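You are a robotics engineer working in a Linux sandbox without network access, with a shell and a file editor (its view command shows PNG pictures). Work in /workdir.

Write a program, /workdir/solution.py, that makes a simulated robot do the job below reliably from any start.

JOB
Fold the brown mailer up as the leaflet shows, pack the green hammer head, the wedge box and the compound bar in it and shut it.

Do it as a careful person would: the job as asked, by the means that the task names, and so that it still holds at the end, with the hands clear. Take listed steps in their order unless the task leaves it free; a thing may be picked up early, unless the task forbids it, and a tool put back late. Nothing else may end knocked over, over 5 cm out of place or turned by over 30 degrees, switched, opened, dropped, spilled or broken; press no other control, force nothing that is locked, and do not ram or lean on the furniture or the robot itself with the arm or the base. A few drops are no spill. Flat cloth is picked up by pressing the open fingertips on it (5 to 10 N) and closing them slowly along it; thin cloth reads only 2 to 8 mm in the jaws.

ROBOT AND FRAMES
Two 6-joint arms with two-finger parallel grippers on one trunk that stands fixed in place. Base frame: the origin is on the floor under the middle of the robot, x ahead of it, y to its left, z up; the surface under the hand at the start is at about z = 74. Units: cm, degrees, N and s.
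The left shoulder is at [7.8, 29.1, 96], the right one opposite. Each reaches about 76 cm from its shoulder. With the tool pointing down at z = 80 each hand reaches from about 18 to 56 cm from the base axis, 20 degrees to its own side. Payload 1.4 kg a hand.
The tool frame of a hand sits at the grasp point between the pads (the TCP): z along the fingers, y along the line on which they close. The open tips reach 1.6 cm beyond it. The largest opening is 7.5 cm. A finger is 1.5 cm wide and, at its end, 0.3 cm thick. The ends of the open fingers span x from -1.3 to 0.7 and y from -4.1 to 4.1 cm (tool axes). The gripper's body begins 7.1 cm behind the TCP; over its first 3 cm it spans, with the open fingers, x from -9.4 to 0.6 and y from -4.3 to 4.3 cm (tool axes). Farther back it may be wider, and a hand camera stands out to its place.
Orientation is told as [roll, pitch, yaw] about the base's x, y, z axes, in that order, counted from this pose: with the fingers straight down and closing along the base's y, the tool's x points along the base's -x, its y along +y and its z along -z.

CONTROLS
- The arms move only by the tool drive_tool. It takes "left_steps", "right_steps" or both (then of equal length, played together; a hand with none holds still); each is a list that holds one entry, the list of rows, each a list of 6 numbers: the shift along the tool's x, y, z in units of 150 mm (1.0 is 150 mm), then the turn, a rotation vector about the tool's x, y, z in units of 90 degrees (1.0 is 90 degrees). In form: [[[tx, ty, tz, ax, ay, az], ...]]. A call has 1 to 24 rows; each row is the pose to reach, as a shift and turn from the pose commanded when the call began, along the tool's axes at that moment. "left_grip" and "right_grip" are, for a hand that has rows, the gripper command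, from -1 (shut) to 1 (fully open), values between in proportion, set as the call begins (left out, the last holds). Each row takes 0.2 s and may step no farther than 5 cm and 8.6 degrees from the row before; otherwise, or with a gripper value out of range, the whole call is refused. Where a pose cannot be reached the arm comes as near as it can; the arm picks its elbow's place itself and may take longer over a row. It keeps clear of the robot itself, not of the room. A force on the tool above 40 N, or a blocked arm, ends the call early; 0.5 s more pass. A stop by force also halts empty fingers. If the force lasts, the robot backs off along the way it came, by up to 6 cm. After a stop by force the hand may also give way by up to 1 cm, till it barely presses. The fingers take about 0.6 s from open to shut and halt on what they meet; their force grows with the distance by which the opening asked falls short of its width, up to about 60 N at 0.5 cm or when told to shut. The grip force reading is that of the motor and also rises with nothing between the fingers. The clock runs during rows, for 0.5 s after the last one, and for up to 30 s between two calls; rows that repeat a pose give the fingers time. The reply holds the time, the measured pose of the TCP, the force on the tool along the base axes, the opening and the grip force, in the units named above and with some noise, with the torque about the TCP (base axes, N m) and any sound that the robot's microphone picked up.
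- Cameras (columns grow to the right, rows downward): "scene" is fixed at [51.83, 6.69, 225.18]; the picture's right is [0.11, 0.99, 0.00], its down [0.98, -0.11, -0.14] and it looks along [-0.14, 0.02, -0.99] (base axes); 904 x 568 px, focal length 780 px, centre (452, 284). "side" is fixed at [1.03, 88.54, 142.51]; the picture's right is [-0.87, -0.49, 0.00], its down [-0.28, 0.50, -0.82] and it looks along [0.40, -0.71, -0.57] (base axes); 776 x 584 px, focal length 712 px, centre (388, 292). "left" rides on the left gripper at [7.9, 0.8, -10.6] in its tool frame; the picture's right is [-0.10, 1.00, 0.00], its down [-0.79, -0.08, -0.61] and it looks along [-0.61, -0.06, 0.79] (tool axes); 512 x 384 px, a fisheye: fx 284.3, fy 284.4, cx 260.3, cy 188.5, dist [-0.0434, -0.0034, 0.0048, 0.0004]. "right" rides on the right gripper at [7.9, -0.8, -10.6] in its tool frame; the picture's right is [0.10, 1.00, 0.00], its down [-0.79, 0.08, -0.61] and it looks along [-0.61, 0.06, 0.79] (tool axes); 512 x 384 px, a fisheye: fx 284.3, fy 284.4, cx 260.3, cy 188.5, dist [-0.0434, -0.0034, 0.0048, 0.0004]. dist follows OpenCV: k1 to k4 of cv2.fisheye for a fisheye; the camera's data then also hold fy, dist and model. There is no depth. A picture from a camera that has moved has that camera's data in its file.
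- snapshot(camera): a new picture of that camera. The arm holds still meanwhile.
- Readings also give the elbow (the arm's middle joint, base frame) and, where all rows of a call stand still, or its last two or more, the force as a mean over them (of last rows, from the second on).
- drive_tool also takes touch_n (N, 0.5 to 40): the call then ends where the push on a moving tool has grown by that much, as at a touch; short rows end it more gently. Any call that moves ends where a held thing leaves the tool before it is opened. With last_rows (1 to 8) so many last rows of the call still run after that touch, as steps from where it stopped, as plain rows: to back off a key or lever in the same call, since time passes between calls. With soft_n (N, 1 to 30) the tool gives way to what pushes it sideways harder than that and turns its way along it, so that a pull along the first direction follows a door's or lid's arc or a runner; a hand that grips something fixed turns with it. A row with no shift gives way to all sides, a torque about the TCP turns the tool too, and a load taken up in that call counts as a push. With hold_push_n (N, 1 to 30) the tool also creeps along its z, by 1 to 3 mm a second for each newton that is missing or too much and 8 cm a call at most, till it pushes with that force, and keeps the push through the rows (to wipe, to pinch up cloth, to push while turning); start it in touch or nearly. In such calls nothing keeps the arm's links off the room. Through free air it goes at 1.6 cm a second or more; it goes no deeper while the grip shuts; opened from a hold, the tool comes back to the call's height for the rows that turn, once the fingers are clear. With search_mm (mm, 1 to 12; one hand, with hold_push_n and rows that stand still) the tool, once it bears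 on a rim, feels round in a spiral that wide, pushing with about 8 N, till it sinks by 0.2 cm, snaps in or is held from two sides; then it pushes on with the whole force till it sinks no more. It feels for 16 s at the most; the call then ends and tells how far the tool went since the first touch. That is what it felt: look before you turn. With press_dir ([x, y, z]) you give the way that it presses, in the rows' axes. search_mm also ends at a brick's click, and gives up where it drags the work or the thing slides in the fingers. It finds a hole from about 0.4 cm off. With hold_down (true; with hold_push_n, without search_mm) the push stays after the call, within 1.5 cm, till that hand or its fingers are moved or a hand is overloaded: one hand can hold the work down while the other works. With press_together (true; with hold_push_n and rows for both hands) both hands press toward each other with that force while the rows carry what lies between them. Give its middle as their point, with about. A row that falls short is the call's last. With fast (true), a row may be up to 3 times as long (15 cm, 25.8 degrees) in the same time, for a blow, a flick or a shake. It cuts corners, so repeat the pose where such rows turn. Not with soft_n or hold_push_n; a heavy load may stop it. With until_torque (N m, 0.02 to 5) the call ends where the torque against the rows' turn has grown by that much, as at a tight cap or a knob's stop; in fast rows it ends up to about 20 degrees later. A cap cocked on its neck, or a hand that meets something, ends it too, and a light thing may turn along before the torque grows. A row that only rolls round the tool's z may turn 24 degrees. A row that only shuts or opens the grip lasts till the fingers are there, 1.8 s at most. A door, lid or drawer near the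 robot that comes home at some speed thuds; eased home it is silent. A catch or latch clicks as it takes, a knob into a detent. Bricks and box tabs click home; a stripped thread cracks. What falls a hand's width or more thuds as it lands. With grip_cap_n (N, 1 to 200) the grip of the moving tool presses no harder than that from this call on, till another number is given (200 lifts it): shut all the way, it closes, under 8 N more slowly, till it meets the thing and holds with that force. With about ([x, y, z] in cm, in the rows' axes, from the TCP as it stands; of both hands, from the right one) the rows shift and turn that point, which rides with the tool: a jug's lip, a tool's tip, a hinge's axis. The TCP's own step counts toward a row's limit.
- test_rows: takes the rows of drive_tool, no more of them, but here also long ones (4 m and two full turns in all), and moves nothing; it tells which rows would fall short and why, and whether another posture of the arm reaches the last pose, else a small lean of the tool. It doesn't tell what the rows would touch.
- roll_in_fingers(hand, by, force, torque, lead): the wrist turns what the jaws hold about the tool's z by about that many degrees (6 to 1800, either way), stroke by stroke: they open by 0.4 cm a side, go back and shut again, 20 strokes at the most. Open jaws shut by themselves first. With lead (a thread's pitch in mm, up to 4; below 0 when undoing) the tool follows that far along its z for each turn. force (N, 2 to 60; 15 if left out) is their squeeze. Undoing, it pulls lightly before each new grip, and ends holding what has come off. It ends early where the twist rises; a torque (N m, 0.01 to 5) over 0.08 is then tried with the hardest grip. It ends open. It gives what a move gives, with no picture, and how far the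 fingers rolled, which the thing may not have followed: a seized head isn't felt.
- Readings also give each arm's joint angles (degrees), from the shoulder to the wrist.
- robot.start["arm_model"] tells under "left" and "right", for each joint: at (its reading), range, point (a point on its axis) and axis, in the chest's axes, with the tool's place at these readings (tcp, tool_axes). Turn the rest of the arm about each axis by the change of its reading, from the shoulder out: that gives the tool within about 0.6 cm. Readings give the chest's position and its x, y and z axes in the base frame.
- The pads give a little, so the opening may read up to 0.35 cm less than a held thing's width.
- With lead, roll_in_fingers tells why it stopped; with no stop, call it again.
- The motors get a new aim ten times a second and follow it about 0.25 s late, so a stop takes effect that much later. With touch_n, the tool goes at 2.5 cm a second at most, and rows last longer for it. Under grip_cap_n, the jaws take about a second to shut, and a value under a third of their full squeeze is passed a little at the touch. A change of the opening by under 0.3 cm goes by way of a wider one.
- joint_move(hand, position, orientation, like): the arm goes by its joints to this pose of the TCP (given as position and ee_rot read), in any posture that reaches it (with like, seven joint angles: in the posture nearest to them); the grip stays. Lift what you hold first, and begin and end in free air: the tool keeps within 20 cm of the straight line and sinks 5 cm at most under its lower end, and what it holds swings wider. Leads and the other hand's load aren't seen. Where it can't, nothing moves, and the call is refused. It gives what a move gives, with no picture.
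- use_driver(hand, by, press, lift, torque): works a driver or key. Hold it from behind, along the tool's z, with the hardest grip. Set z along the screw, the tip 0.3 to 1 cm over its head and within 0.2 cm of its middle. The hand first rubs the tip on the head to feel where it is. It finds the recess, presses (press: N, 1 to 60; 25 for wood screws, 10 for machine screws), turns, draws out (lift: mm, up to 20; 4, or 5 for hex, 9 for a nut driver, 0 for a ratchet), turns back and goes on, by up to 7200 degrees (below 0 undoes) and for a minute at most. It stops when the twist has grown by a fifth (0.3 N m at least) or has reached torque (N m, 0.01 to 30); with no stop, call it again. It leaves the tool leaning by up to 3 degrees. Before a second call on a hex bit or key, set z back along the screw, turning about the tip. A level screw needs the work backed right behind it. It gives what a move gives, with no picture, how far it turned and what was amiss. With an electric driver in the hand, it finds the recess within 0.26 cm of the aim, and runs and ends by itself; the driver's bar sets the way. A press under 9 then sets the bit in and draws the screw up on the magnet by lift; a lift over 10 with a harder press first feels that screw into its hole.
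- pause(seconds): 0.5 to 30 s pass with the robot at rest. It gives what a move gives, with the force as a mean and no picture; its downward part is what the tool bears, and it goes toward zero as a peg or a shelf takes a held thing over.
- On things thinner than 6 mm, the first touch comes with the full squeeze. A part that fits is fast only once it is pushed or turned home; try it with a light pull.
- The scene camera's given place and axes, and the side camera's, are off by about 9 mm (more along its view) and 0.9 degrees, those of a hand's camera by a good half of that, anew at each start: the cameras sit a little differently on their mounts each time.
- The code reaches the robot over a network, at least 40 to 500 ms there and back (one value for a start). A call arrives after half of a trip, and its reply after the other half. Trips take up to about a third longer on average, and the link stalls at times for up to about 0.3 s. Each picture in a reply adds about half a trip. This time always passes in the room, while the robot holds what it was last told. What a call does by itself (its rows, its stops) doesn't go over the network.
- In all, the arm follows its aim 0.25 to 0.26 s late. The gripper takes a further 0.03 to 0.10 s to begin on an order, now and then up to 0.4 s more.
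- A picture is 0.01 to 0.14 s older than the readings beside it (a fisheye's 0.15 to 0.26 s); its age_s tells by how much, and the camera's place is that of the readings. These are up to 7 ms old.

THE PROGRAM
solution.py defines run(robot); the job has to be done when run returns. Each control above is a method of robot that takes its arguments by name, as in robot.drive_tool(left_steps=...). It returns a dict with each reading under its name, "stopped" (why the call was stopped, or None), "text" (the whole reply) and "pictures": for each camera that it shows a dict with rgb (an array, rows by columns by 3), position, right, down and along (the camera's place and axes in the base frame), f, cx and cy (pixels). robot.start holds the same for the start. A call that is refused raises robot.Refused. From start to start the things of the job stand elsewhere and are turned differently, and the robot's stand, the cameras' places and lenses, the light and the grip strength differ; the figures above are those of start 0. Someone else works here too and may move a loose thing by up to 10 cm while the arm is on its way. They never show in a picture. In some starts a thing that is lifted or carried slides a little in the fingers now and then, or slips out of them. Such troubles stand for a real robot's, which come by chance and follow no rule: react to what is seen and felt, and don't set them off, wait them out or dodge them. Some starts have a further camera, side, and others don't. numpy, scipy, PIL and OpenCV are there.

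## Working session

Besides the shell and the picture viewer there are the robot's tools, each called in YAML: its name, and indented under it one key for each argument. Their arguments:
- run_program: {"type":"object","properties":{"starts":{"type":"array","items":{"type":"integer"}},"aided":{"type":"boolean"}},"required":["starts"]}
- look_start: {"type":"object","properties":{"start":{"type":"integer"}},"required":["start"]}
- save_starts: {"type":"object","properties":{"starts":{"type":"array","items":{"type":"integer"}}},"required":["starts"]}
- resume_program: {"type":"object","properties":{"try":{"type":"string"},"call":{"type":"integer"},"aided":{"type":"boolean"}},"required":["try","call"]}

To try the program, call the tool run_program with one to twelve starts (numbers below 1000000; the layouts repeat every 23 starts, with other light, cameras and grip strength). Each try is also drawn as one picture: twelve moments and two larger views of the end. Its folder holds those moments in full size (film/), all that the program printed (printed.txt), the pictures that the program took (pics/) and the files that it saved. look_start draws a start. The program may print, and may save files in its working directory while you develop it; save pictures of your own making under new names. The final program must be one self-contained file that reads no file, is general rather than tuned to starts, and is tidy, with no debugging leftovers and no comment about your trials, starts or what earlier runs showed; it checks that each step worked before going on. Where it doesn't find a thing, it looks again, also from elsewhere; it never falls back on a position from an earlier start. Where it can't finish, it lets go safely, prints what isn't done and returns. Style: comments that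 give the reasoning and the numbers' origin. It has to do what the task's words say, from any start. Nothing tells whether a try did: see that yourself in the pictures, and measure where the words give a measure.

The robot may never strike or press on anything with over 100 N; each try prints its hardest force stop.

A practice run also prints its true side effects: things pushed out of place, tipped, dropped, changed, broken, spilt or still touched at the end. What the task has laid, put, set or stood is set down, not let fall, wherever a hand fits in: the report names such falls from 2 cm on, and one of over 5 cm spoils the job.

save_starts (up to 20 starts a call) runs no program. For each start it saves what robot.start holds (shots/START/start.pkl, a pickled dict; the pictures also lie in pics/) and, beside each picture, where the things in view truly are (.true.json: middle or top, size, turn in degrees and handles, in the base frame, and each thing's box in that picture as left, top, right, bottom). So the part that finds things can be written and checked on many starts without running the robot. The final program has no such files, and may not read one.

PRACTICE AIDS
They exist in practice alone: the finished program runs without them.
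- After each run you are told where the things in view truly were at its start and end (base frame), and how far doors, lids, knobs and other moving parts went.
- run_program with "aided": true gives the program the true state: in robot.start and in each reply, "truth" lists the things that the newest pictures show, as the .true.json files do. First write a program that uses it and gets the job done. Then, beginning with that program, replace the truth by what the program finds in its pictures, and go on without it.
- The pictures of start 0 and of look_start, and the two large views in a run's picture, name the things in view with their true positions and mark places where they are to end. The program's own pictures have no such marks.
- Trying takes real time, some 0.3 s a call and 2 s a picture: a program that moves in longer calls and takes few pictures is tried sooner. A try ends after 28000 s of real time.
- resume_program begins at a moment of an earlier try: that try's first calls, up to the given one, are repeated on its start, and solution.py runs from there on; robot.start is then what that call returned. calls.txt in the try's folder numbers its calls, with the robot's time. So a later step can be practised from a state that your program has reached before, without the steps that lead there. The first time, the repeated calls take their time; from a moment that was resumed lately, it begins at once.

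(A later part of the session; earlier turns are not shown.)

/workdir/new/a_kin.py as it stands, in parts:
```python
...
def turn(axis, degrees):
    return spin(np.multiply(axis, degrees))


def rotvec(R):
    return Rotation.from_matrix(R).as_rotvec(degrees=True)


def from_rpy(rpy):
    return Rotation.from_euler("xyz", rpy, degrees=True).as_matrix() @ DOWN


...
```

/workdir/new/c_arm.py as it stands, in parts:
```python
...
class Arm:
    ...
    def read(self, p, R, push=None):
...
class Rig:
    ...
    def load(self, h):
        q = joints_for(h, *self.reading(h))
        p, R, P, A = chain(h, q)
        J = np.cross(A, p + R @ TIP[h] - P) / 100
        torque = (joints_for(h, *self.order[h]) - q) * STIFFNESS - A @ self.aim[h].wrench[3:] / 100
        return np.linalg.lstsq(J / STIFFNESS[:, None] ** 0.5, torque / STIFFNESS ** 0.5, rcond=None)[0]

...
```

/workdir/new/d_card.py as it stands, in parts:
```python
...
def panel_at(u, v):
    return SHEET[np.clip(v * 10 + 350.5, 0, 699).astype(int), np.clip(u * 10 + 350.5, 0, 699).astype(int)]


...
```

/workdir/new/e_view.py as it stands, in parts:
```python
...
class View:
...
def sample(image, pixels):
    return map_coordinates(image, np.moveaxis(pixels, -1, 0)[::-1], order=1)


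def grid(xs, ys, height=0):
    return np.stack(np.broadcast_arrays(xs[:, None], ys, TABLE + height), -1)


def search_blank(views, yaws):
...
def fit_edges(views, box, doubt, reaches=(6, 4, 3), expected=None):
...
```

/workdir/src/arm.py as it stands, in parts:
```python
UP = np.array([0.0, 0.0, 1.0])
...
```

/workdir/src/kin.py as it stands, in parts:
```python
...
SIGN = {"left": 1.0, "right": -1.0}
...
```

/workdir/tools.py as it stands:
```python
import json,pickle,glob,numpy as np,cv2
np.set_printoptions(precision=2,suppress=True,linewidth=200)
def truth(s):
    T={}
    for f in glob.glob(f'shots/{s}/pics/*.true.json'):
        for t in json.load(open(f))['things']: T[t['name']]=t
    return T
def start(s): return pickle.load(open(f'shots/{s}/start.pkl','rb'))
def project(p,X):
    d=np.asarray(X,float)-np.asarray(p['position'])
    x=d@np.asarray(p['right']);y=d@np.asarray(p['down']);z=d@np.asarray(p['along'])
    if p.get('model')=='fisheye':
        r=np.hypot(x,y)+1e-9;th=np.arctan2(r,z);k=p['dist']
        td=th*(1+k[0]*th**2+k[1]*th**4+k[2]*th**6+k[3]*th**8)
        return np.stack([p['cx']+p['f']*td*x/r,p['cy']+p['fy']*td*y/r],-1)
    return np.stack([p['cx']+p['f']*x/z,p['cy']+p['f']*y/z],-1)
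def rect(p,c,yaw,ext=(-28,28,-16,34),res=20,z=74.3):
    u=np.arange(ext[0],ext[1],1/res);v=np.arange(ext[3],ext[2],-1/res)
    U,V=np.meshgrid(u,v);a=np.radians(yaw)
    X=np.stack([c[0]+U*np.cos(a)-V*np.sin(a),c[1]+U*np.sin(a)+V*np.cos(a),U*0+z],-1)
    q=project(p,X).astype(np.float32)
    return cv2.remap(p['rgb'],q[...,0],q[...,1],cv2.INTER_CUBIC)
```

```bash
cd /workdir; cat twin.py; cat cal4.py; cat runs/048_start18/printed.txt | tail -30
```

```text
"""Offline stand-in (my own model) for dry runs of manoeuvres."""
import mujoco,numpy as np,cv2,copy,pickle
exec(open('/workdir/src/kin.py').read())
CAP=[(0,[0,1,1.3],[-1,4,-7],.5),(0,[0,-1,1.3],[-1,-4,-7],.5),(0,[0,1,1.3],[-9,4,-5.5],.5),(0,[0,-1,1.3],[-9,-4,-5.5],.5),
(0,[-8.4,2.7,-8.2],[-8.4,-2.7,-8.2],1.7),(0,[-1,2.8,-8.6],[-1,-2.8,-8.6],1.7),(0,[-4.6,0,-10],[-4.6,0,-15],3.1),(0,[9,1,-12],[9,-1,-12],1.6),(0,[0,0,-12],[8,0,-12],.7),
(1,[2,0,-1],[0,0,2],2.9),(2,[5.2,0,4.3],[7.6,0,7.3],3.6),(2,[2.1,0,3.9],[7.4,0,3.5],2.35),(2,[.4,-1.8,.5],[.4,1.8,.5],3.6),(3,[5,0,3.4],[25.2,0,.3],4.06),(4,[0,0,0],[26,0,0],5.2)]
LK=np.array([c[0] for c in CAP]);CX=np.array([[*c[1],*c[2],c[3]] for c in CAP],float)
def caps(h,q):
    p,R,P,A=chain(h,q);s=SIGN[h]
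    def fr(a,b,y):
        x=(b-a)/np.linalg.norm(b-a);return np.stack([x,y,np.cross(x,y)],1)
    x5=R[:,2];z5=A[4]*s
    F=[(p,R),(P[4],np.stack([x5,np.cross(z5,x5),z5],1)),(P[3],fr(P[3],P[4],A[3])),(P[2],fr(P[2],P[3],A[3])),(P[1],fr(P[1],P[2],A[3]))]
    o=np.array([F[k][0] for k in LK]);M=np.array([F[k][1] for k in LK])
    return o+np.einsum('kij,kj->ki',M,CX[:,:3]),o+np.einsum('kij,kj->ki',M,CX[:,3:6])
def segd(a,b,c,d):
    u=b-a;v=d-c;w=a-c;A=(u*u).sum(-1)+1e-9;B=(u*v).sum(-1);C=(v*v).sum(-1)+1e-9;D=(u*w).sum(-1);E=(v*w).sum(-1)
    s=np.clip((B*E-C*D)/(A*C-B*B+1e-9),0,1);t=np.clip((B*s+E)/C,0,1);s=np.clip((B*t-D)/A,0,1)
    return np.linalg.norm(w+s[...,None]*u-t[...,None]*v,axis=-1)
def gaps(Q):
    (a,b),(c,d)=E=[caps(h,Q[h]) for h in SIGN];r=CX[:,6]
    g=segd(a[:,None],b[:,None],c[None],d[None])-r[:,None]-r;hh=np.outer(LK==0,LK==0)
    out={'arm':g[~hh].min(),'hand':g[hh].min()}
    for h,(a,b) in zip(SIGN,E):
        p=(a+np.linspace(0,1,5)[:,None,None]*(b-a))[:,:-2]
        g1=np.hypot(np.maximum(p[...,0]-16,0),np.maximum(p[...,2]-89.2,0));g2=np.hypot(p[...,0]+1,p[...,1])-3
        g3=np.sqrt((p[...,0]-5)**2+(abs(p[...,1])-30)**2+np.maximum(abs(p[...,2]-90)-6,0)**2)-6
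        own=(segd(a[:9,None],b[:9,None],a[None,-2:],b[None,-2:])-r[:9,None]-r[-2:]).min()
        out['body'+h[0]]=min((np.minimum(np.minimum(g1,g2),g3)-r[:-2]).min(),own+2)
        out['lim'+h[0]]=min((Q[h]-Q_LOW).min(),(Q_HIGH-Q[h]).min())
    return out
T=.14
def panels():
    R=lambda u0,u1,v0,v1:[(u0,v0),(u1,v0),(u1,v1),(u0,v1)]
    P=[('floor',None,(0,0),None,R(-10.32,10.32,-6.15,6.15),0),('front wall','floor',(0,-6.15),(-1,0),R(-10,10,-12.85,-6.15),20),('back wall','floor',(0,6.15),(1,0),R(-10,10,6.15,12.88),20),
       ('lid','back wall',(0,12.88),(1,0),R(-9.2,9.2,12.88,24.86),18.4),('tuck flap','lid',(0,24.86),(1,0),[(-8.75,24.86),(8.75,24.86),(8.75,29),(8.2,30.4),(6.75,31),(-6.75,31),(-8.2,30.4),(-8.75,29)],17.5)]
    for n,s in(('right',1),('left',-1)):
        M=lambda L,t=1:[(s*u,t*v) for u,v in L];ear=[(10,6.5),(10,12.6),(13.4,12.45),(15.75,11),(15.75,6.9),(15.4,6.55)]
        P+=[(n+' front ear','front wall',(s*10,0),(0,-s),M(ear,-1),6.1),(n+' back ear','back wall',(s*10,0),(0,-s),M(ear),6.1),
            (n+' outer wall','floor',(s*10.32,0),(0,-s),M(R(10.32,17.02,-6.3,6.3)),12.3),(n+' wall top',n+' outer wall',(s*17.02,0),(0,-s),M(R(17.02,17.7,-5.87,5.87)),11.7),
            (n+' inner wall',n+' wall top',(s*17.7,0),(0,-s),M([(17.7,-5.87),(24.2,-5.6),(24.2,5.6),(17.7,5.87)]),11.7),
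            (n+' lid wing','lid',(s*9.2,0),(0,-s),M([(9.2,13.15),(10.3,13.4),(11.45,13.9),(13.17,15.45),(15,18.3),(15,22.2),(9.2,24.15)]),11)]
    return P
PAN=panels();LEN=np.array([p[5] for p in PAN[1:]])
f3=lambda v:' '.join('%.5f'%(x/100) for x in np.ravel(v))
def build(c,yaw,items,par):
    A=[];act=[];eq=[]
    def mesh(V): A.append('<mesh name="m%d" vertex="%s"/>'%(len(A),f3(V)));return 'type="mesh" mesh="m%d"'%(len(A)-1)
    def panel(p):
        n,_,o,ax,poly,L=p;V=np.array(poly);area=abs(cv2.contourArea(V.astype(np.float32)));lo,hi=V.min(0),V.max(0)
        g='type="box" pos="%s" size="%s"'%(f3([*(lo+hi)/2,0]),f3([*(hi-lo)/2,T])) if abs(area-np.prod(hi-lo))<.01 else mesh([(u,v,z) for u,v in poly for z in(-T,T)])
        j='<joint name="%s" pos="%s" axis="%d %d 0" stiffness="%f" damping="%f" frictionloss="%f" armature="2e-5" range="-100 %d"/>'%(n,f3([*o,0]),*ax,par['k']*L,L*3e-4,par['k']*L*.015,175) if ax else '<freejoint name="floor"/>'
        if 'inner' in n: j+='<site name="%s tab" pos="%f 0 0"/>'%(n.split()[0],.243*np.sign(o[0]))
        if not ax: j+='<site name="right slot" pos=".0964 0 .001"/><site name="left slot" pos="-.0964 0 .001"/>'
        head='pos="%s" euler="0 0 %f"'%(f3([*c,74+T]),yaw) if not ax else ''
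        return '<body name="%s" %s>%s<geom name="%s" %s mass="%f" friction="%f" rgba=".8 .6 .35 1"/>%s</body>'%(n,head,j,n,g,area*5e-5,par['mu'],''.join(panel(k) for k in PAN if k[1]==n))
    W=panel(PAN[0])
    for h in SIGN:
        p,R,P,Ax=chain(h,Q_HOME);a,b=caps(h,Q_HOME);ct='contype="%d" conaffinity="%d"'%((2,5) if h=='left' else (4,3));s=''
        for k in range(6):
            s+='<body gravcomp="1"><joint name="%s%d" pos="%s" axis="%s" armature="%f" damping="%f" frictionloss="%f" solimpfriction=".999 .999 .001"/><inertial pos="%s" mass="%f" diaginertia=".001 .001 .001"/>'%(h,k,f3(P[k]),f3(Ax[k]*100),.05 if k<3 else .004,6 if k<3 else .9,par['fr']*(.35 if k<3 else .06),f3(P[min(k+1,5)]/2+P[k]/2),[.2,1.4,1,.45,.4,.3][k])
            act.append('<position joint="%s%d" kp="%f"/>'%(h,k,[72,72,68,14,11.5,9][k]*par['kp']))
            for i in np.nonzero(LK==5-k)[0] if k<5 else ():s+='<geom name="%s arm%d" group="3" type="capsule" fromto="%s" size="%f" %s rgba=".7 .7 .7 1"/>'%(h[0].upper(),i,f3([a[i],b[i]]),CX[i,6]/100-.006,ct)
        N=h[0].upper();G=lambda n,g,m=.05:'<geom name="%s %s" %s mass="%f" %s friction="%f" rgba=".35 .35 %f 1"/>'%(N,n,g,m,ct,par['muf'],.35 if h=='left' else .5)
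        s+='<body name="%stool" gravcomp="1" pos="%s" xyaxes="%s">'%(h,f3(p),f3(R.T[:2]*100))+G('plate','type="box" pos="-.044 0 -.0845" size=".05 .043 .0135"',.3)+G('motor','type="cylinder" pos="-.044 0 -.135" size=".03 .04"')+G('cam','type="sphere" pos=".088 %f -.118" size=".017"'%(.008*SIGN[h]))+G('stalk','type="capsule" fromto="0 0 -.12 .08 0 -.12" size=".006"')
        for t in(1,-1):
            sec=[(1.55,.45,-.65,.25,.25),(-.25,.5,-2,.4,.3),(-2.4,.55,-4.3,1.1,.4),(-5.5,.6,-9,2.4,.6),(-7.1,.6,-9.4,2.4,2.4)]
            s+='<body gravcomp="1"><joint name="%sf%d" type="slide" axis="0 %d 0" armature="2" damping="150" range="0 .0375"/>'%(h,t,t)
            for i in range(4): s+=G('f%d%s'%(i,'+-'[t<0]),mesh([v for z,x1,x0,t1,t0 in (sec[i:i+2] if i else [sec[0],(-.25,.5,-2,.38,.3),(-7.1,.6,-7.1,.38,.3)]) for v in((x1-.03*(i>0),t*.1*(i>0),z),(x1-.03*(i>0),t*(t1-.05*(i==1)),z),(x0,t*.1*(i>0),z),(x0,t*(t0-.05*(i==1)),z))]),.01)
            s+='</body>';act.append('<position joint="%sf%d" kp="24000" forcerange="-30 30"/>'%(h,t))
        eq.append('<joint joint1="%sf1" joint2="%sf-1" solref=".004 1"/>'%(h,h));W+=s+'</body>'*7
    eq+=['<connect site1="%s tab" site2="%s slot" active="false" solref=".02 1"/>'%(n,n) for n in('right','left')]
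    for n,(p,y,sz,m) in items.items(): W+='<body name="%s" pos="%s" euler="0 0 %f"><freejoint/><geom name="%s" type="box" size="%s" mass="%f" friction=".5" rgba=".3 .8 .3 1"/></body>'%(n,f3(p),y,n,f3(np.array(sz)/2),m)
    return mujoco.MjModel.from_xml_string('<mujoco><option timestep=".001" integrator="implicitfast" cone="elliptic" impratio="10" noslip_iterations="2"/><default><geom solref=".004 1" solimp=".97 .995 .001"/></default><asset>%s</asset><worldbody><geom name="table" type="plane" pos="0 0 .74" size="2 2 .1" friction="%f" rgba=".5 .6 .7 1"/>%s</worldbody><actuator>%s</actuator><equality>%s</equality></mujoco>'%(''.join(A),par['mut'],W,''.join(act),''.join(eq)))
PK,RS=[0,9,15,25,33,56,72,78,110,132,144,152,161,180],[-9,0,2.2,6,10,21,33,39,58,75,82,88,94,106]
PAR=dict(k=.06,M=.02,y0=40,y1=.0,mu=.5,mut=.7,muf=.75,fr=1,kp=1)
class Twin:
    class Refused(Exception):pass
    twin=True
    def __init__(s,c=(37,-2),yaw=-90,items={},**par):
        s.par={**PAR,**par};s.m=m=build(c,yaw,items,s.par);s.d=mujoco.MjData(m);s.items=items
        s.J={h:[m.joint(h+str(k)).qposadr[0] for k in range(6)] for h in SIGN};s.C=np.array([m.joint(p[0]).qposadr[0] for p in PAN[1:]])
        s.cmd={h:(np.array([28,35*SIGN[h],96.]),DOWN) for h in SIGN};s.q={h:joints_for(h,*s.cmd[h]) for h in SIGN};s.w={h:7.5 for h in SIGN};s.wn=dict(s.w)
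        for h in SIGN:
            s.d.qpos[s.J[h]]=np.radians(s.q[h]-Q_HOME)
            for t in(1,-1): s.d.joint(h+'f%d'%t).qpos=.0375
        s.top=0*s.C;s.JI=[m.joint(p[0]).id for p in PAN[1:]];s.touch={};s.worst={};s.latch=set();s.sound='';s.film=None;s.play(s.q,.2);s.start=s.reply()
    def play(s,Q,dur):
        n=int(dur/.01);q0=dict(s.q);m,d=s.m,s.d;f=np.zeros(6)
        for i in range(n):
            for k,h in enumerate(SIGN):
                if h in Q: s.q[h]=q0[h]+(Q[h]-q0[h])*(i+1)/n
                s.wn[h]+=np.clip((s.w[h] or -.3)-s.wn[h],-.125,.125)
                d.ctrl[8*k:8*k+6]=np.radians(s.q[h]-Q_HOME);d.ctrl[8*k+6:8*k+8]=s.wn[h]/200
            mujoco.mj_step(m,d,10)
            a=np.degrees(d.qpos[s.C]);r=np.degrees(m.qpos_spring[s.C]);r=np.maximum(r,np.where(a>0,np.interp(a,PK,RS),a-9));r=np.minimum(r,np.where(a<-9,-np.interp(-a,PK,RS),a+9))
            y=np.where(a>r,np.maximum(np.interp(r,RS[1:],PK[1:])-r,11),np.maximum(np.interp(-r,RS[1:],PK[1:])+r,11))
            m.qpos_spring[s.C]=np.radians(r);m.jnt_stiffness[s.JI]=s.par['M']*LEN*np.interp(abs(r),[0,6,20,75],[.45,.85,.95,.85])/np.radians(y)
            for k,nm in enumerate(('right','left')):
                p=d.body('floor').xmat.reshape(3,3).T@(d.site(nm+' tab').xpos-d.site(nm+' slot').xpos)
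                if abs(p[0])<.002 and abs(p[2])<.003 and not d.eq_active[2+k]: d.eq_active[2+k]=1;print('CLICK',nm)
            if i%5==0:
                s.cur={}
                for j,c in enumerate(d.contact):
                    a,b=sorted(m.geom(g).name for g in c.geom)
                    if a[1]==' ' or 'table' not in(a,b): mujoco.mj_contactForce(m,d,j,f);k=short(a).rstrip('+-')+':'+short(b);s.cur[k]=s.cur.get(k,0)+f[0];s.touch[k]=max(s.touch.get(k,0),s.cur[k])
        for k,v in gaps(s.q).items(): s.worst[k]=min(s.worst.get(k,99),v)
        if s.film is not None: s.film.append(d.qpos.copy())
    def report(s):
        t=' '.join('%s=%.0f/%.0f'%(*x,s.cur.get(x[0],0)) for x in sorted(s.touch.items()) if x[1]>.5 and (x[0][1]==' ' or 'lw' in x[0] or 'tf' in x[0]))+' | '+' '.join('%s%s=%.1f'%('!!'*bool(v<.5),k,v) for k,v in s.worst.items() if v<(6 if 'lim' in k else 3));s.touch={};s.worst={};return t
    def reply(s):
        r=dict(clock=round(s.d.time,1),stopped=None,text='')
        for h in SIGN:
            q=np.degrees(s.d.qpos[s.J[h]])+Q_HOME;p,R,P,A=chain(h,q);k=8*(h=='right')
            w=np.linalg.lstsq(np.c_[np.cross(A,p-P)/100,A],-s.d.actuator_force[k:k+6],rcond=None)[0]
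            r.update({h+'_moment':w[3:],h+'_position':p,h+'_ee_rot':to_rpy(R),h+'_ft_force':w[:3],h+'_grip_force':round(-s.d.actuator_force[k+6],1),h+'_gripper_width':round(200*s.d.joint(h+'f1').qpos[0],2)})
        return r
    def drive_tool(s,**k):
        H=[h for h in SIGN if h+'_steps' in k];c0=dict(s.cmd)
        for h in H:
            if 'grip_cap_n' in k: i=6+8*(h=='right');f=min(30,k['grip_cap_n']);s.m.actuator_forcerange[i:i+2]=-f,50
            if h+'_grip' in k: s.w[h]=(k[h+'_grip']+1)*3.75
        for i in range(len(k[H[0]+'_steps'][0])):
            Q={}
            for h in H:
                r=np.array(k[h+'_steps'][0][i]);p,R=c0[h];new=p+R@r[:3]*15,R@Rotation.from_rotvec(r[3:]*90,degrees=True).as_matrix()
                w=Rotation.from_matrix(s.cmd[h][1].T@new[1]).as_rotvec(degrees=True);L=np.linalg.norm(new[0]-s.cmd[h][0]);f=3 if k.get('fast') else 1
                if L>5*f or np.linalg.norm(w)>8.6*f: raise s.Refused('row %d too long %.1f %s'%(i,L,w))
                s.cmd[h]=new;Q[h]=joints_for(h,*new)
            s.play(Q,.2)
        s.play({},.5);return s.reply()
    def joint_move(s,hand,position,orientation):
        s.cmd[hand]=np.array(position),from_rpy(orientation);q=joints_for(hand,*s.cmd[hand]);q0=s.q[hand]
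        for t in range(1,9): s.play({hand:q0+(q-q0)*t/8},.15)
        s.play({},.5);return s.reply()
    def pause(s,seconds): s.play({},min(seconds,1));return s.reply()
    def snapshot(s,camera):
        T=[]
        for n in ['floor',*s.items]:
            b=s.d.body(n);R=b.xmat.reshape(3,3)
            T.append(dict(name='brown mailer' if n=='floor' else n,centre=(b.xpos*100).round(1),yaw=round(np.degrees(np.arctan2(R[1,0],R[0,0]))),tilt=round(np.degrees(np.arccos(min(1,R[2,2]))))))
        T+=[dict(name='brown mailer '+p[0],now=round(float(np.degrees(a)),1)) for p,a in zip(PAN[1:],s.d.qpos[s.C])]
        return dict(truth=T,pictures={camera:dict(position=np.zeros(3),qpos=s.d.qpos.copy())})
    def draw(s,qpos,eye,at,half=22,size=(330,260)):
        d=mujoco.MjData(s.m);d.qpos[:]=qpos;mujoco.mj_forward(s.m,d);eye=np.array(eye,float);z=np.array(at)-eye;L=np.linalg.norm(z);z/=L
        x=np.cross(z,[0,0,1]);x/=np.linalg.norm(x);y=np.cross(z,x);w,h=size;U,V=np.meshgrid((np.arange(w)-w/2)*2*half/w/L,(np.arange(h)-h/2)*2*half/w/L)
        vec=z+U[...,None]*x+V[...,None]*y;gid=np.zeros(w*h,np.int32);dist=np.zeros(w*h);nrm=np.zeros(w*h*3)
        mujoco.mj_multiRay(s.m,d,eye/100,vec.ravel(),np.array([1,1,1,0,0,0],np.uint8),1,-1,gid,dist,nrm,w*h,10)
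        im=(s.m.geom_rgba[gid,:3]*(.55+.45*abs(nrm.reshape(-1,3)@np.array([.5,.3,.81])))[:,None]*(gid>=0)[:,None]).reshape(h,w,3)*300
        g=s.m.geom_bodyid[gid].reshape(h,w);im[1:,1:][(g[1:,1:]!=g[:-1,1:])|(g[1:,1:]!=g[1:,:-1])]*=.45
        return np.clip(im,0,255).astype(np.uint8)
def short(n): return n if n[1]==' ' or ' ' not in n else ''.join(w[0] for w in n.split())
exec(open('cal3.py').read().split("for use,show")[0])
use='off mount bt br sag lash dir';ims=[];Z={}
for run,o in out.items():
    DD=pickle.load(open(run+'/cal.pkl','rb'))
    for h in SIGN:
        D=[d for d in o if d['h']==h]
        for a,b in zip([D[0]]+D,D): b['dq']=np.sign(b['q']-a['q'])
        D=[d for d in D if len(d['X'])>110 and d['res']<.2]
        FY=[feats(h,d) for d in D]
        A=np.array([np.hstack([F[u] for u in use.split()])*W[:,None] for F,y in FY]);Y=np.array([y*W for F,y in FY])
        w=np.ones(len(D))
        for it in range(10):
            a=(A*w[:,None,None]).reshape(-1,A.shape[2]);H=a.T@a+np.eye(a.shape[1]);z=np.linalg.solve(H,a.T@(Y*w[:,None]).ravel())
            r=Y-A@z;w=1/np.sqrt(1+(r**2).sum(1)/12)
        print(run[-7:],h[0],np.sqrt(((r/W)[w>.5]**2).mean(0)),'off',z[:6]*2,'mount',z[6:12]/2,'base',z[12:17],'\n     sag',z[17:21]*[.2,.2,1,1],'lash',z[21:27]*.3,'dir',z[27:]*.3)
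        Z[run,h]=z
        L=mount[h];C=Rotation.from_rotvec(z[9:12]*.5*k).as_matrix()@L[3:].reshape(3,3)
        p=dict(D[0]['p']);p.update(position=L[:3]+z[6:9]*.5,right=C[:,0],down=C[:,1],along=C[:,2])
        I=[s['pictures'][h]['rgb'] for t,hh,r,s in DD if t=='cal' and hh==h]
        im=np.mean(I[:16],0);im=(255*(im/255)**.6).astype(np.uint8)
        im=cv2.resize(im[120:230,150:380],None,fx=4,fy=4,interpolation=cv2.INTER_CUBIC)
        for s in(1,-1):
            for X in([.7,3.75*s,1.6],[.7,4.1*s,1.6],[-.7,3.75*s,1.6],[.7,3.75*s,0],[.7,3.75*s,-1.6]):
                u=(project(p,X)-[150,120]+.5)*4-.5;cv2.circle(im,tuple(int(round(a)) for a in u),2,(255,0,0),-1)
        ims.append(im)
print(np.sqrt(np.diag(np.linalg.inv(H)))[6:9]*.5)
pickle.dump(Z,open('cal4.pkl','wb'))
cv2.imwrite('v/a.png',np.vstack([np.hstack(ims[i:i+2]) for i in(0,2,4)])[...,::-1])
 t566 (39.3 0.2 -89 0) bw=86 fw=86 llw=91 rbe=90 rfe=90 riw=98 rlw=90 row=90 rwt=81 tf=38
     . [0.2 0.2 0.2] [ 0.  -0.8 -2.5]
     . [ 0.1 -0.  -0. ] [ 0.6  0.6 -3.7]
     . [0.1 0.2 0.1] [ 0.7  0.8 -4.1]
  s1 lag [0.1 0.2 0.1] ff [ 0.7  0.8 -4.1] F [-0.1  0.1 -3.4] w 7.25 t582 (39.3 0.2 -89 0) bw=91 fw=86 l=21 lfe=90 liw=97 llw=91 low=90 lwt=82 rbe=90 rfe=90 riw=98 rlw=90 row=90 rwt=82 tf=88
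  s1 lag [0.2 0.6 0.2] ff [-0.  -0.2 -5.1] F [-1.1  2.1 -3.3] w 5.45 t584 (39.3 0.2 -89 0) l=24 tf=95
     . [0.1 0.6 0.2] [-0.  -0.2 -5.4]
     . [0.1 0.3 0.2] [ 0.3  0.5 -5.4]
  s2 lag [0.1 0.3 0.2] ff [ 0.3  0.5 -5.4] F [ 2.9 -2.9 -5.1] w 5.36 t589 (39.2 0.2 -89 0) l=39 tf=102
     . [-0.1  0.3  0.5] [ 0.   0.3 -6. ]
     . [-0.2  0.1  0.6] [ 0.2  1.  -5. ]
     . [-0.2  0.1  0.4] [ 0.6  1.  -3.4]
  s2 lag [-0.2  0.1  0.4] ff [ 0.6  1.  -3.4] F [ 2.7 -1.6 -2.1] w 6.02 t594 (39.2 0.2 -89 0) l=58 tf=104
     . [-0.2  0.1  0.7] [-0.   2.1 -5.6]
     . [-0.2  0.   0.5] [ 0.7  1.6 -3.1]
  s3 lag [-0.2  0.   0.5] ff [ 0.7  1.6 -3.1] F [ 3.  -2.1 -1.2] w 6.02 t597 (39.2 0.2 -89 0) l=71
  s4 lag [ 0.  -0.2  0.2] ff [ 0.  0. -7.] F [-2.1  2.3 -5.8] w 7.5 t599 (39.2 0.1 -89 0) fw=84 l=69 tf=99
  s5 lag [-0.6  0.5  0.3] ff [  0.   0. -11.] F [ -1.3   1.6 -13. ] w 7.49 t603 (38.2 -0.4 -91 0) l=91 tf=88
SHUT t607 (38.2 -0.4 -91 0) 
END t611 (38.2 -0.4 -91 0) 
```

```bash
cd /workdir; cat > /tmp/m.py <<'E'
from tools import *
out=[]
for s in range(23):
    p=start(s)['pictures']['scene']
    xs=np.arange(0,95,.33);ys=np.arange(75,-70,-.45)
    X=np.stack(np.broadcast_arrays(xs[::-1,None],ys,74.3),-1)
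    q=project(p,X).astype(np.float32);im=cv2.remap(p['rgb'],q[...,0],q[...,1],cv2.INTER_LINEAR)
    im=cv2.resize(im,(322,211))
    cv2.putText(im,str(s),(4,16),0,.5,(255,255,0),1,cv2.LINE_AA);out.append(im)
    T=truth(s);print(s,np.round(p['position']),[ (k.split()[0],[round(x) for x in t['centre'][:2]],t['yaw']) for k,t in T.items() if k=='brown mailer' or 'mailer' not in k])
out.append(out[0]*0)
cv2.imwrite('v/a.png',np.vstack([np.hstack(out[i:i+4]) for i in range(0,24,4)])[...,::-1])
E
python3 - < /tmp/m.py; cat start0/pics/000_scene.json; python3 -c "
from tools import *
print(start(0).keys()); print(start(0)['text'][:1500]); print(truth(0)['compound bar'],truth(0)['wedge box'],truth(0)['green hammer head'])"
```

```text
0 [ 52.   7. 225.] [('brown', [31, 13], -129.0), ('green', [30, 43], 113.0), ('wedge', [34, -13], -58.0), ('compound', [36, -35], -57.0)]
1 [ 67. -18. 183.] [('brown', [47, -17], -21.0), ('green', [33, 13], -33.0), ('wedge', [32, -35], 81.0), ('compound', [40, -49], -13.0)]
2 [ 54.   6. 187.] [('brown', [45, 27], 124.0), ('green', [39, 56], 12.0), ('wedge', [37, -21], -179.0), ('compound', [56, -10], 89.0)]
3 [ 58.  18. 225.] [('brown', [33, 7], -100.0), ('green', [24, 43], -19.0), ('wedge', [28, -24], 25.0), ('compound', [46, -16], 21.0)]
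4 [ 16.  80. 146.] [('brown', [26, -7], -104.0), ('green', [42, 21], -36.0), ('wedge', [30, -42], 130.0), ('compound', [48, -36], -30.0)]
5 [ 68.   3. 187.] [('brown', [45, 15], -117.0), ('green', [33, 42], 31.0), ('wedge', [44, -30], 119.0), ('compound', [45, -21], -12.0)]
6 [ 68.  13. 191.] [('brown', [42, 0], -93.0), ('green', [31, 35], -45.0), ('wedge', [41, -38], 99.0), ('compound', [51, -18], -165.0)]
7 [ 58.  -8. 187.] [('brown', [35, 1], -90.0), ('green', [40, 47], -118.0), ('wedge', [24, -25], 45.0), ('compound', [47, -31], 21.0)]
8 [ 23.  13. 185.] [('brown', [43, 4], -136.0), ('green', [56, 27], 154.0), ('wedge', [31, -32], 45.0), ('compound', [50, -27], 1.0)]
9 [  2. -12. 220.] [('brown', [48, 5], 4.0), ('green', [49, 46], -5.0), ('wedge', [44, -36], 147.0), ('compound', [35, -33], 22.0)]
10 [ 60.  11. 183.] [('brown', [45, -4], -86.0), ('green', [52, 30], -176.0), ('wedge', [44, -36], -125.0), ('compound', [70, -35], -15.0)]
11 [ 31.   7. 186.] [('brown', [40, -3], -60.0), ('green', [54, 45], -176.0), ('wedge', [33, -22], -35.0), ('compound', [62, -19], 109.0)]
12 [-11.  30. 216.] [('brown', [37, 13], 79.0), ('green', [41, 41], -73.0), ('wedge', [52, -25], 179.0), ('compound', [39, -31], 20.0)]
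13 [ 21.  33. 182.] [('brown', [39, -7], -86.0), ('green', [44, 27], -168.0), ('wedge', [50, -41], 160.0), ('compound', [60, -31], -178.0)]
14 [  8.  10. 182.] [('brown', [33, 4], -115.0), ('green', [47, 40], 157.0), ('wedge', [31, -31], -168.0), ('compound', [42, -30], 36.0)]
15 [ 26.  52. 183.] [('brown', [30, 10], -63.0), ('green', [23, 37], 107.0), ('wedge', [48, -21], 154.0), ('compound', [34, -19], -40.0)]
16 [ 48. -34. 183.] [('brown', [37, -8], -101.0), ('green', [32, 30], 26.0), ('wedge', [47, -34], 126.0), ('compound', [35, -41], -51.0)]
17 [ 15.   7. 186.] [('brown', [34, -1], -21.0), ('green', [47, 42], 180.0), ('wedge', [35, -25], 129.0), ('compound', [26, -24], 5.0)]
18 [  8. -25. 179.] [('brown', [37, -4], -98.0), ('green', [38, 41], 177.0), ('wedge', [49, -35], -61.0), ('compound', [31, -35], -4.0)]
19 [ 78.  34. 220.] [('brown', [42, 15], -99.0), ('green', [51, 56], -101.0), ('wedge', [46, -28], -73.0), ('compound', [36, -16], -172.0)]
20 [ 54.  11. 193.] [('brown', [45, 5], -4.0), ('green', [30, 46], -117.0), ('wedge', [40, -21], 35.0), ('compound', [46, -30], 70.0)]
21 [ 25.   3. 186.] [('brown', [47, -12], 21.0), ('green', [53, 37], -87.0), ('wedge', [38, -48], 176.0), ('compound', [46, -30], 64.0)]
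22 [ 24. -13. 180.] [('brown', [33, 18], -125.0), ('green', [47, 50], -29.0), ('wedge', [27, -20], -135.0), ('compound', [57, -9], -151.0)]
{"position": [51.83, 6.69, 225.18], "right": [0.1109, 0.9938, 0.0], "down": [0.9835, -0.1097, -0.1437], "along": [-0.1428, 0.0159, -0.9896], "f": 780.3, "cx": 452.0, "cy": 284.0, "age_s": 0.047}dict_keys(['stopped', 'text', 'clock', 'left_position', 'left_ee_rot', 'left_ft_force', 'left_moment', 'left_gripper_width', 'left_grip_force', 'left_joint angles', 'left_elbow', 'right_position', 'right_ee_rot', 'right_ft_force', 'right_moment', 'right_gripper_width', 'right_grip_force', 'right_joint angles', 'right_elbow', 'chest position', 'chest axes', 'pictures', 'arm_model'])
clock: 0.0
left_position: [29.08, 16.05, 99.76]
left_ee_rot: [0.2, 1.0, 0.1]
left_ft_force: [-0.8, 0.1, -0.7]
left_moment: [-0.02, 0.03, 0.01]
left_gripper_width: 7.5
left_grip_force: 0.0
left_joint angles: [26.8, 8.9, 0.0, 91.2, 81.0, 89.7, 26.8]
left_elbow: [11.46, 27.26, 122.1]
right_position: [26.98, -4.63, 95.25]
right_ee_rot: [0.8, -0.3, 0.1]
right_ft_force: [-0.3, -0.3, 0.0]
right_moment: [0.01, 0.02, -0.01]
right_gripper_width: 7.51
right_grip_force: 0.0
right_joint angles: [44.8, 18.6, 0.0, 89.1, 71.5, 89.6, 44.7]
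right_elbow: [13.52, -22.81, 120.91]
chest position: [-0.0, 0.01, 96.01]
chest axes: [[1.0, 0.0, 0.0], [0.0, 1.0, 0.0], [0.0, 0.0, 1.0]]
{'name': 'compound bar', 'centre': [36.4, -35.3, 74.9], 'size': [7.5, 3.2, 1.8], 'yaw': -57.0, 'tilt': 0, 'foot_top_z': [74.0, 75.8], 'box': [13, 137, 33, 172]} {'name': 'wedge box', 'centre': [34.5, -12.6, 74.9], 'size': [6.0, 4.0, 1.8], 'yaw': -58.0, 'tilt': 0, 'foot_top_z': [74.0, 75.8], 'box': [73, 100, 112, 147]} {'name': 'green hammer head', 'centre': [29.9, 43.0, 75.1], 'size': [2.2, 8.4, 2.2], 'yaw': 113.0, 'tilt': 0, 'foot_top_z': [74.0, 76.2], 'box': [430, 29, 462, 91]}
```

View /workdir/v/a.png

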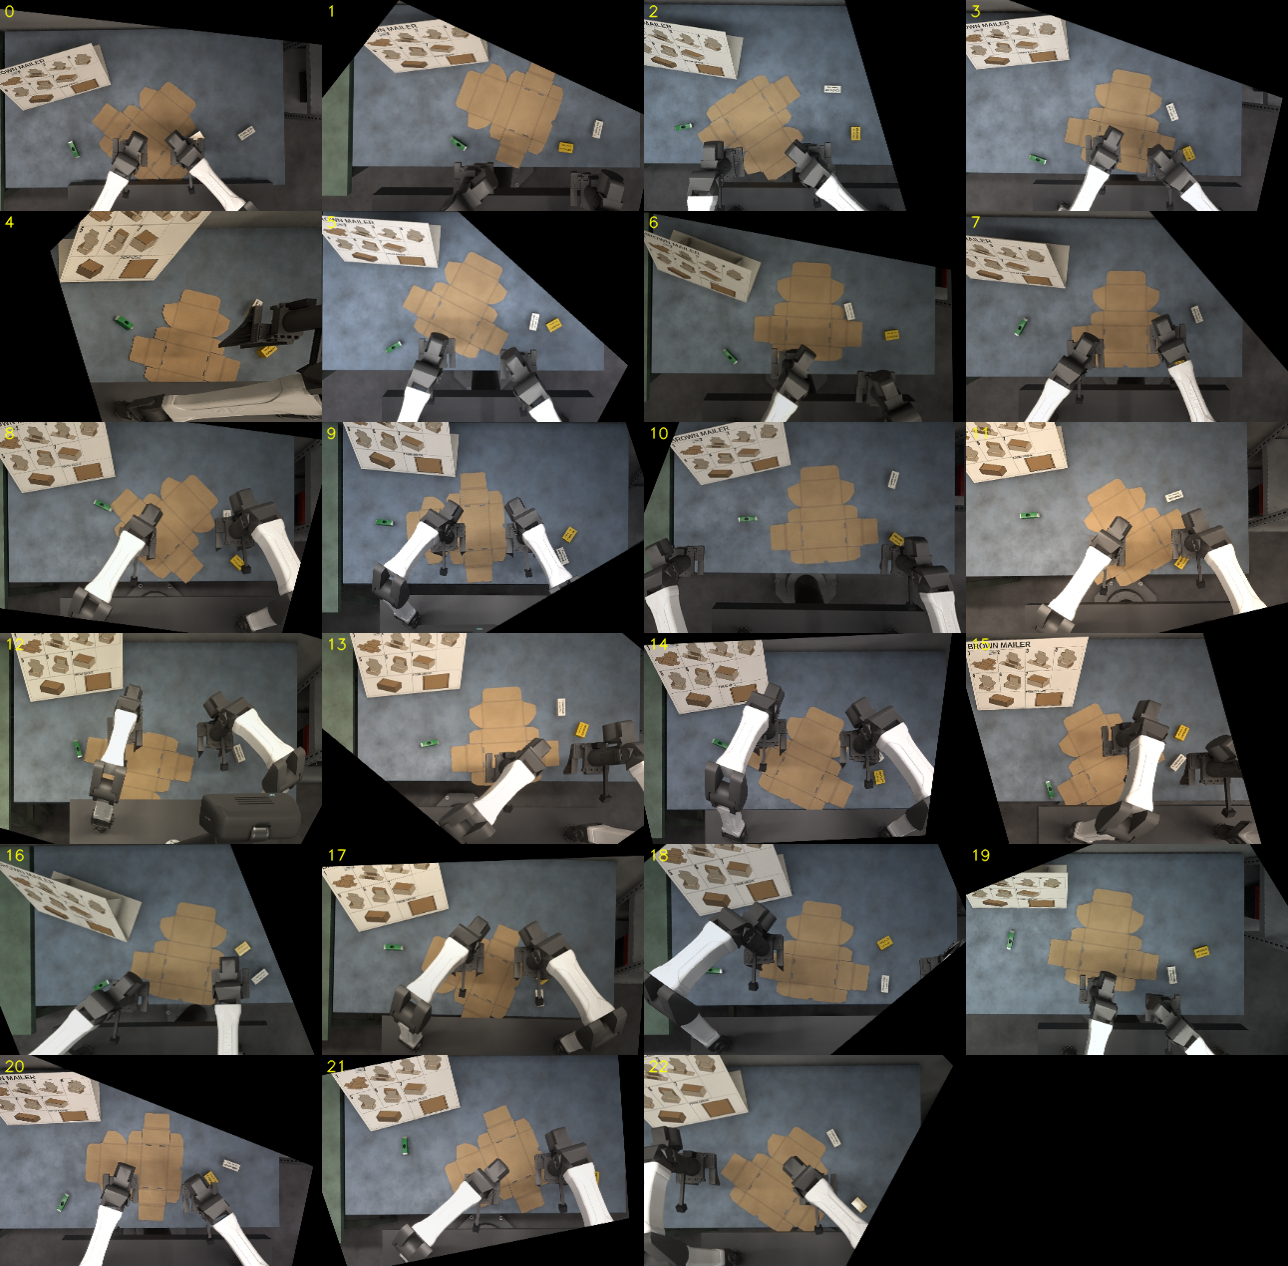

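```bash
cd /workdir; cat cal3.py; cat > load.py <<'E'
import glob
for _f in sorted(glob.glob('/workdir/new/[a-y]_*.py')): exec(compile(open(_f).read(),_f,'exec'))
np.set_printoptions(precision=2,suppress=True,linewidth=200)
E
python3 - <<'E'
from tools import *
exec(open('load.py').read())
M={h:[] for h in SIGN}
for s in range(26):
    S=start(s)
    for h in SIGN:
        p,R=np.array(S[h+'_position']),from_rpy(S[h+'_ee_rot']);c=S['pictures'][h]
        C=np.stack([c[k] for k in('right','down','along')],1)
        M[h].append(np.r_[R.T@(c['position']-p),rotvec(R.T@C),c['f'],c['cx'],c['cy']])
Z=pickle.load(open('cal4.pkl','rb'))
for h in SIGN:
    m=np.array(M[h]);print(h,m.mean(0),m.std(0))
    for s in (6,7,18): z=Z['runs/004_start%d'%s,h];print(s,m[s,:3],m[s,:3]+z[6:9]/2,z[9:12]/2,z[:6]*2,z[12:17])
print(start(3)['pictures']['left'].keys(),start(3)['pictures']['left']['position'],start(3)['pictures']['left']['right'],start(3)['left_position'],start(3)['left_ee_rot'])
E
```

```text
exec(open('cal2.py').read().split("for name,use")[0])
def skew(v): return np.array([[0,-v[2],v[1]],[v[2],0,-v[0]],[-v[1],v[0],0]])
k=np.pi/180
def feats(h,d):
    q=d['q'];p,R,P,A=chain(h,q);c,C=cam(d['p'])
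    J=np.r_[np.cross(A,p-P).T*k,A.T]
    g=grav(h,q);F={}
    F['off']=J*2
    F['mount']=np.c_[np.r_[R,np.zeros((3,3))]*.5,np.r_[-skew(p-c)@R*k,R]*.5]
    F['bt']=np.r_[np.eye(3),np.zeros((3,3))]
    F['br']=np.r_[-skew(p-P[0])*k,np.eye(3)][:,:2]
    F['sag']=(J*g)[:,1:5]*[.2,.2,1,1]
    F['lash']=J*np.tanh(g/.03)*.3
    F['dir']=J*d['dq']*.3
    F['scale']=J*(q-Q_HOME)/100
    F['len']=np.r_[np.array([(P[2]-P[1])/26,(P[3]-P[2])/25,(P[4]-P[3])/7.4]).T,np.zeros((3,3))]*.3
    y=np.r_[d['x'][:3]+Rotation.from_rotvec(d['x'][3:]*k).apply(p-c)-(p-c),d['x'][3:]]
    return F,y
W=np.array([1,1,1,.3,.3,.3])/.07
for use,show in [('off mount',0),('off mount bt',1),('off mount br',0),('off mount bt br',0),('off mount bt sag',1),('off mount bt lash dir',1),('off mount bt scale',0),('off mount bt len',0)]:
  print('==',use)
  for run,o in out.items():
    for h in SIGN:
        D=[d for d in o if d['h']==h]
        for a,b in zip([D[0]]+D,D): b['dq']=np.sign(b['q']-a['q'])
        D=[d for d in D if len(d['X'])>110 and d['res']<.2]
        FY=[feats(h,d) for d in D]
        A=np.array([np.hstack([F[u] for u in use.split()])*W[:,None] for F,y in FY]);Y=np.array([y*W for F,y in FY])
        w=np.ones(len(D))
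        for it in range(10):
            a=(A*w[:,None,None]).reshape(-1,A.shape[2]);z=np.linalg.solve(a.T@a+np.eye(a.shape[1]),a.T@(Y*w[:,None]).ravel())
            r=Y-A@z;w=1/np.sqrt(1+(r**2).sum(1)/12)
        print(run[-7:],h[0],(w>.5).sum(),len(D),np.sqrt(((r/W)[w>.5]**2).mean(0)),(z if use=='off mount bt' else z[15:]) if show else '')
left [  7.94   0.78 -10.73 -28.43 -31.36  91.78 284.3  260.3  188.5 ] [0.04 0.04 0.05 0.08 0.07 0.06 0.   0.   0.  ]
6 [  7.94   0.72 -10.76] [  8.16   0.55 -10.56] [-0.11 -0.12  0.02] [ 0.13  0.11 -0.71  1.32  0.67 -0.02] [ 0.83 -0.05 -0.27 -0.01 -0.76]
7 [  7.93   0.82 -10.75] [  7.67   0.58 -11.21] [ 0.18 -0.34 -0.09] [-0.77 -0.05  0.08 -1.1  -2.05  2.06] [-0.44  0.33 -0.26  0.38 -0.69]
18 [  8.01   0.76 -10.79] [  7.86   1.12 -10.41] [-0.19 -0.22 -0.03] [ 0.24  0.05  0.84 -0.33  0.89 -0.79] [ 0.23 -0.16 -0.52  0.13 -1.04]
right [  7.95  -0.76 -10.63 -30.56 -27.74  81.09 284.3  260.3  188.5 ] [0.06 0.09 0.02 0.08 0.06 0.06 0.   0.   0.  ]
6 [  7.88  -0.86 -10.64] [  7.64  -0.41 -10.45] [0.26 0.11 0.04] [-0.53  0.19  0.05 -3.55 -3.16  1.99] [-1.27 -0.7   0.31 -0.36 -0.48]
7 [  7.99  -0.68 -10.62] [ 7.65 -0.76 -9.76] [ 0.21 -0.05 -0.14] [-0.01 -0.14 -0.22 -0.03  0.04 -2.58] [ 0.14  0.09 -0.21 -0.22 -0.57]
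18 [  8.01  -0.92 -10.59] [  8.35  -0.69 -11.7 ] [ 0.07 -0.02 -0.26] [-0.96 -0.61  1.08 -2.09 -3.02 -2.89] [-0.26  0.05  0.1  -0.58 -0.53]
dict_keys(['position', 'right', 'down', 'along', 'f', 'cx', 'cy', 'fy', 'dist', 'model', 'age_s', 'rgb']) [ 22.27  15.15 108.39] [ 0.1   0.99 -0.  ] [30.09, 14.33, 97.59] [-0.3, 0.3, -0.1]
```

```bash
cd /workdir; cat > /tmp/m.py <<'E'
from tools import *
exec(open('load.py').read())
out=[]
xs=np.arange(0,95,.5)[::-1];ys=np.arange(75,-75,-.5)
for s in range(23):
    S=start(s);ims=[]
    for c in('scene','side'):
        v=View(c,S['pictures'][c],(-.12,.01));sc,b=search_blank([v],range(-180,180,6));b=fit_edges([v],b,dict(x=2,y=2,yaw=4))
        X=grid(xs,ys);u=(X-[b['x'],b['y'],0])@turn(UP,b['yaw']);ins=panel_at(u[...,0],u[...,1])<255
        P=v.project(X);W=sample(v.warm,P);G=sample(v.green,P);Li=sample(v.light,P);C=sample(v.card,P)>.7
        w=np.median(W[ins&C]);l=np.median(Li[ins&C])
        ims.append((W-w+.65,Li-l,Li>0))
    free=[(W<.1)&ok for W,L,ok in ims]
    im=np.uint8(np.dstack([free[0]*200,free[1]*200,ins*255]))
    for x in range(10,90,10): im[int((95-x)*2),::4]=255
    for y in range(-60,70,10): im[::4,int((75-y)*2)]=255
    cv2.putText(im,str(s),(4,16),0,.5,(255,255,255),1,cv2.LINE_AA);out.append(im)
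out.append(out[0]*0)
cv2.imwrite('v/a.png',np.vstack([np.hstack(out[i:i+4]) for i in range(0,24,4)])[...,::-1])
E
python3 - < /tmp/m.py
```

```text
(no output)
```

View /workdir/v/a.png

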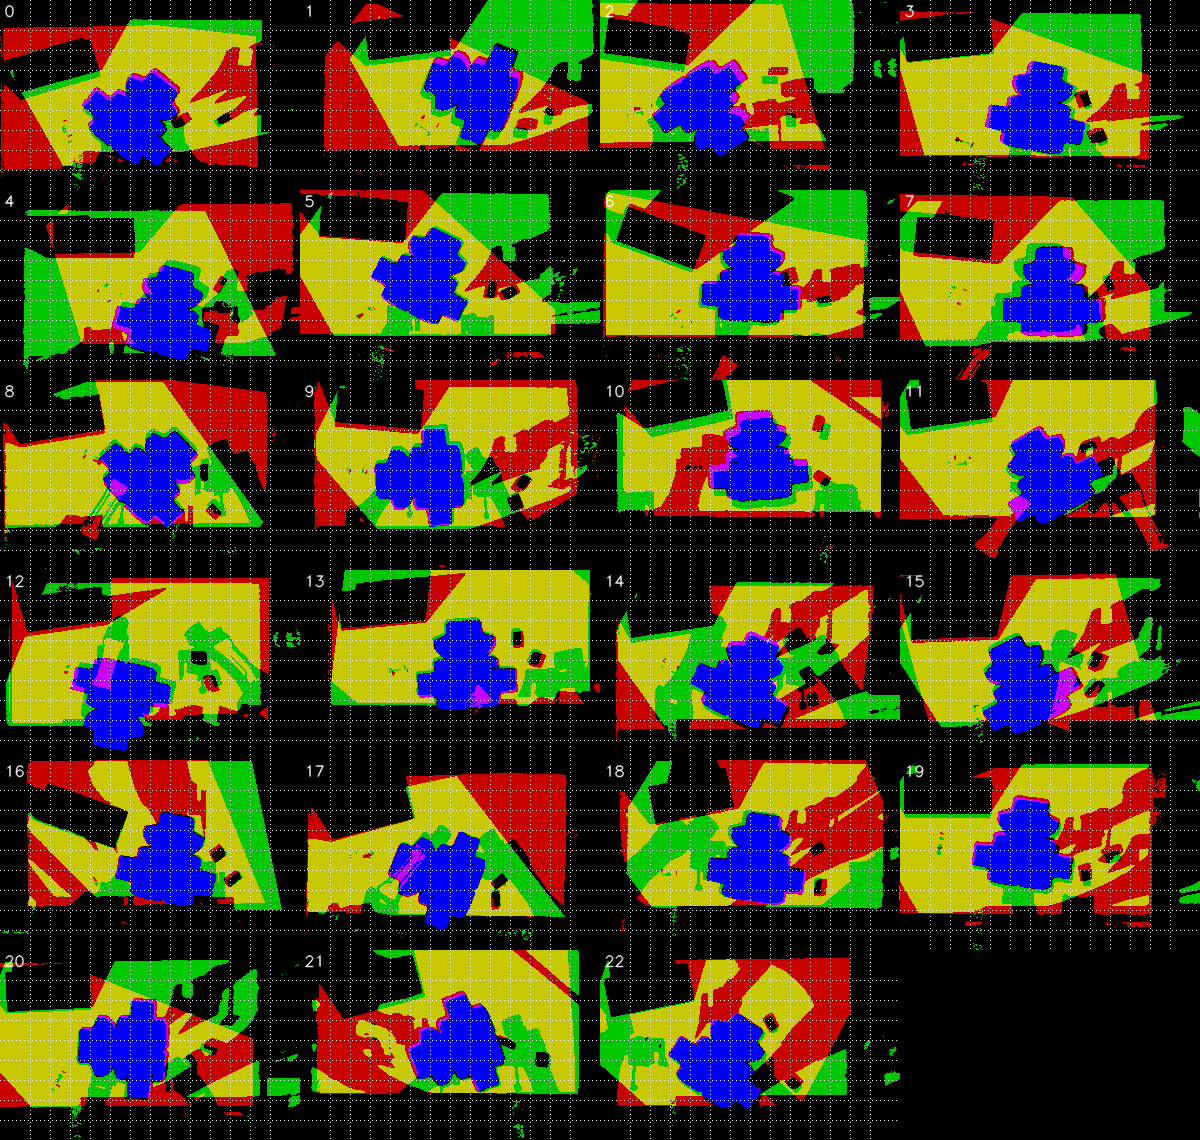

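```bash
cd /workdir; cat > /tmp/m.py <<'E'
from tools import *
rows={}
for s in range(26):
    S=start(s)
    for c in ('left','right','scene','side'):
        for t in json.load(open(glob.glob(f'shots/{s}/pics/*{c}.true.json')[0]))['things']:
            if 'mailer' in t['name']: continue
            l,tp,r,b=t['box'];k=80/max(r-l,b-tp)/1.4
            im=cv2.warpAffine(S['pictures'][c]['rgb'],np.array([[k,0,40-k*(l+r)/2],[0,k,40-k*(tp+b)/2]]),(80,80),flags=cv2.INTER_CUBIC)
            rows.setdefault((t['name'],c if c[0]=='s' else 'h'),[]).append(im)
out=[np.hstack((v+[v[0]*0]*16)[:16]) for k,v in sorted(rows.items())]
cv2.imwrite('v/a.png',np.vstack(out)[...,::-1])
E
python3 - < /tmp/m.py
```

```text
Traceback (most recent call last):
  File "<stdin>", line 8, in <module>
KeyError: 'box'
```

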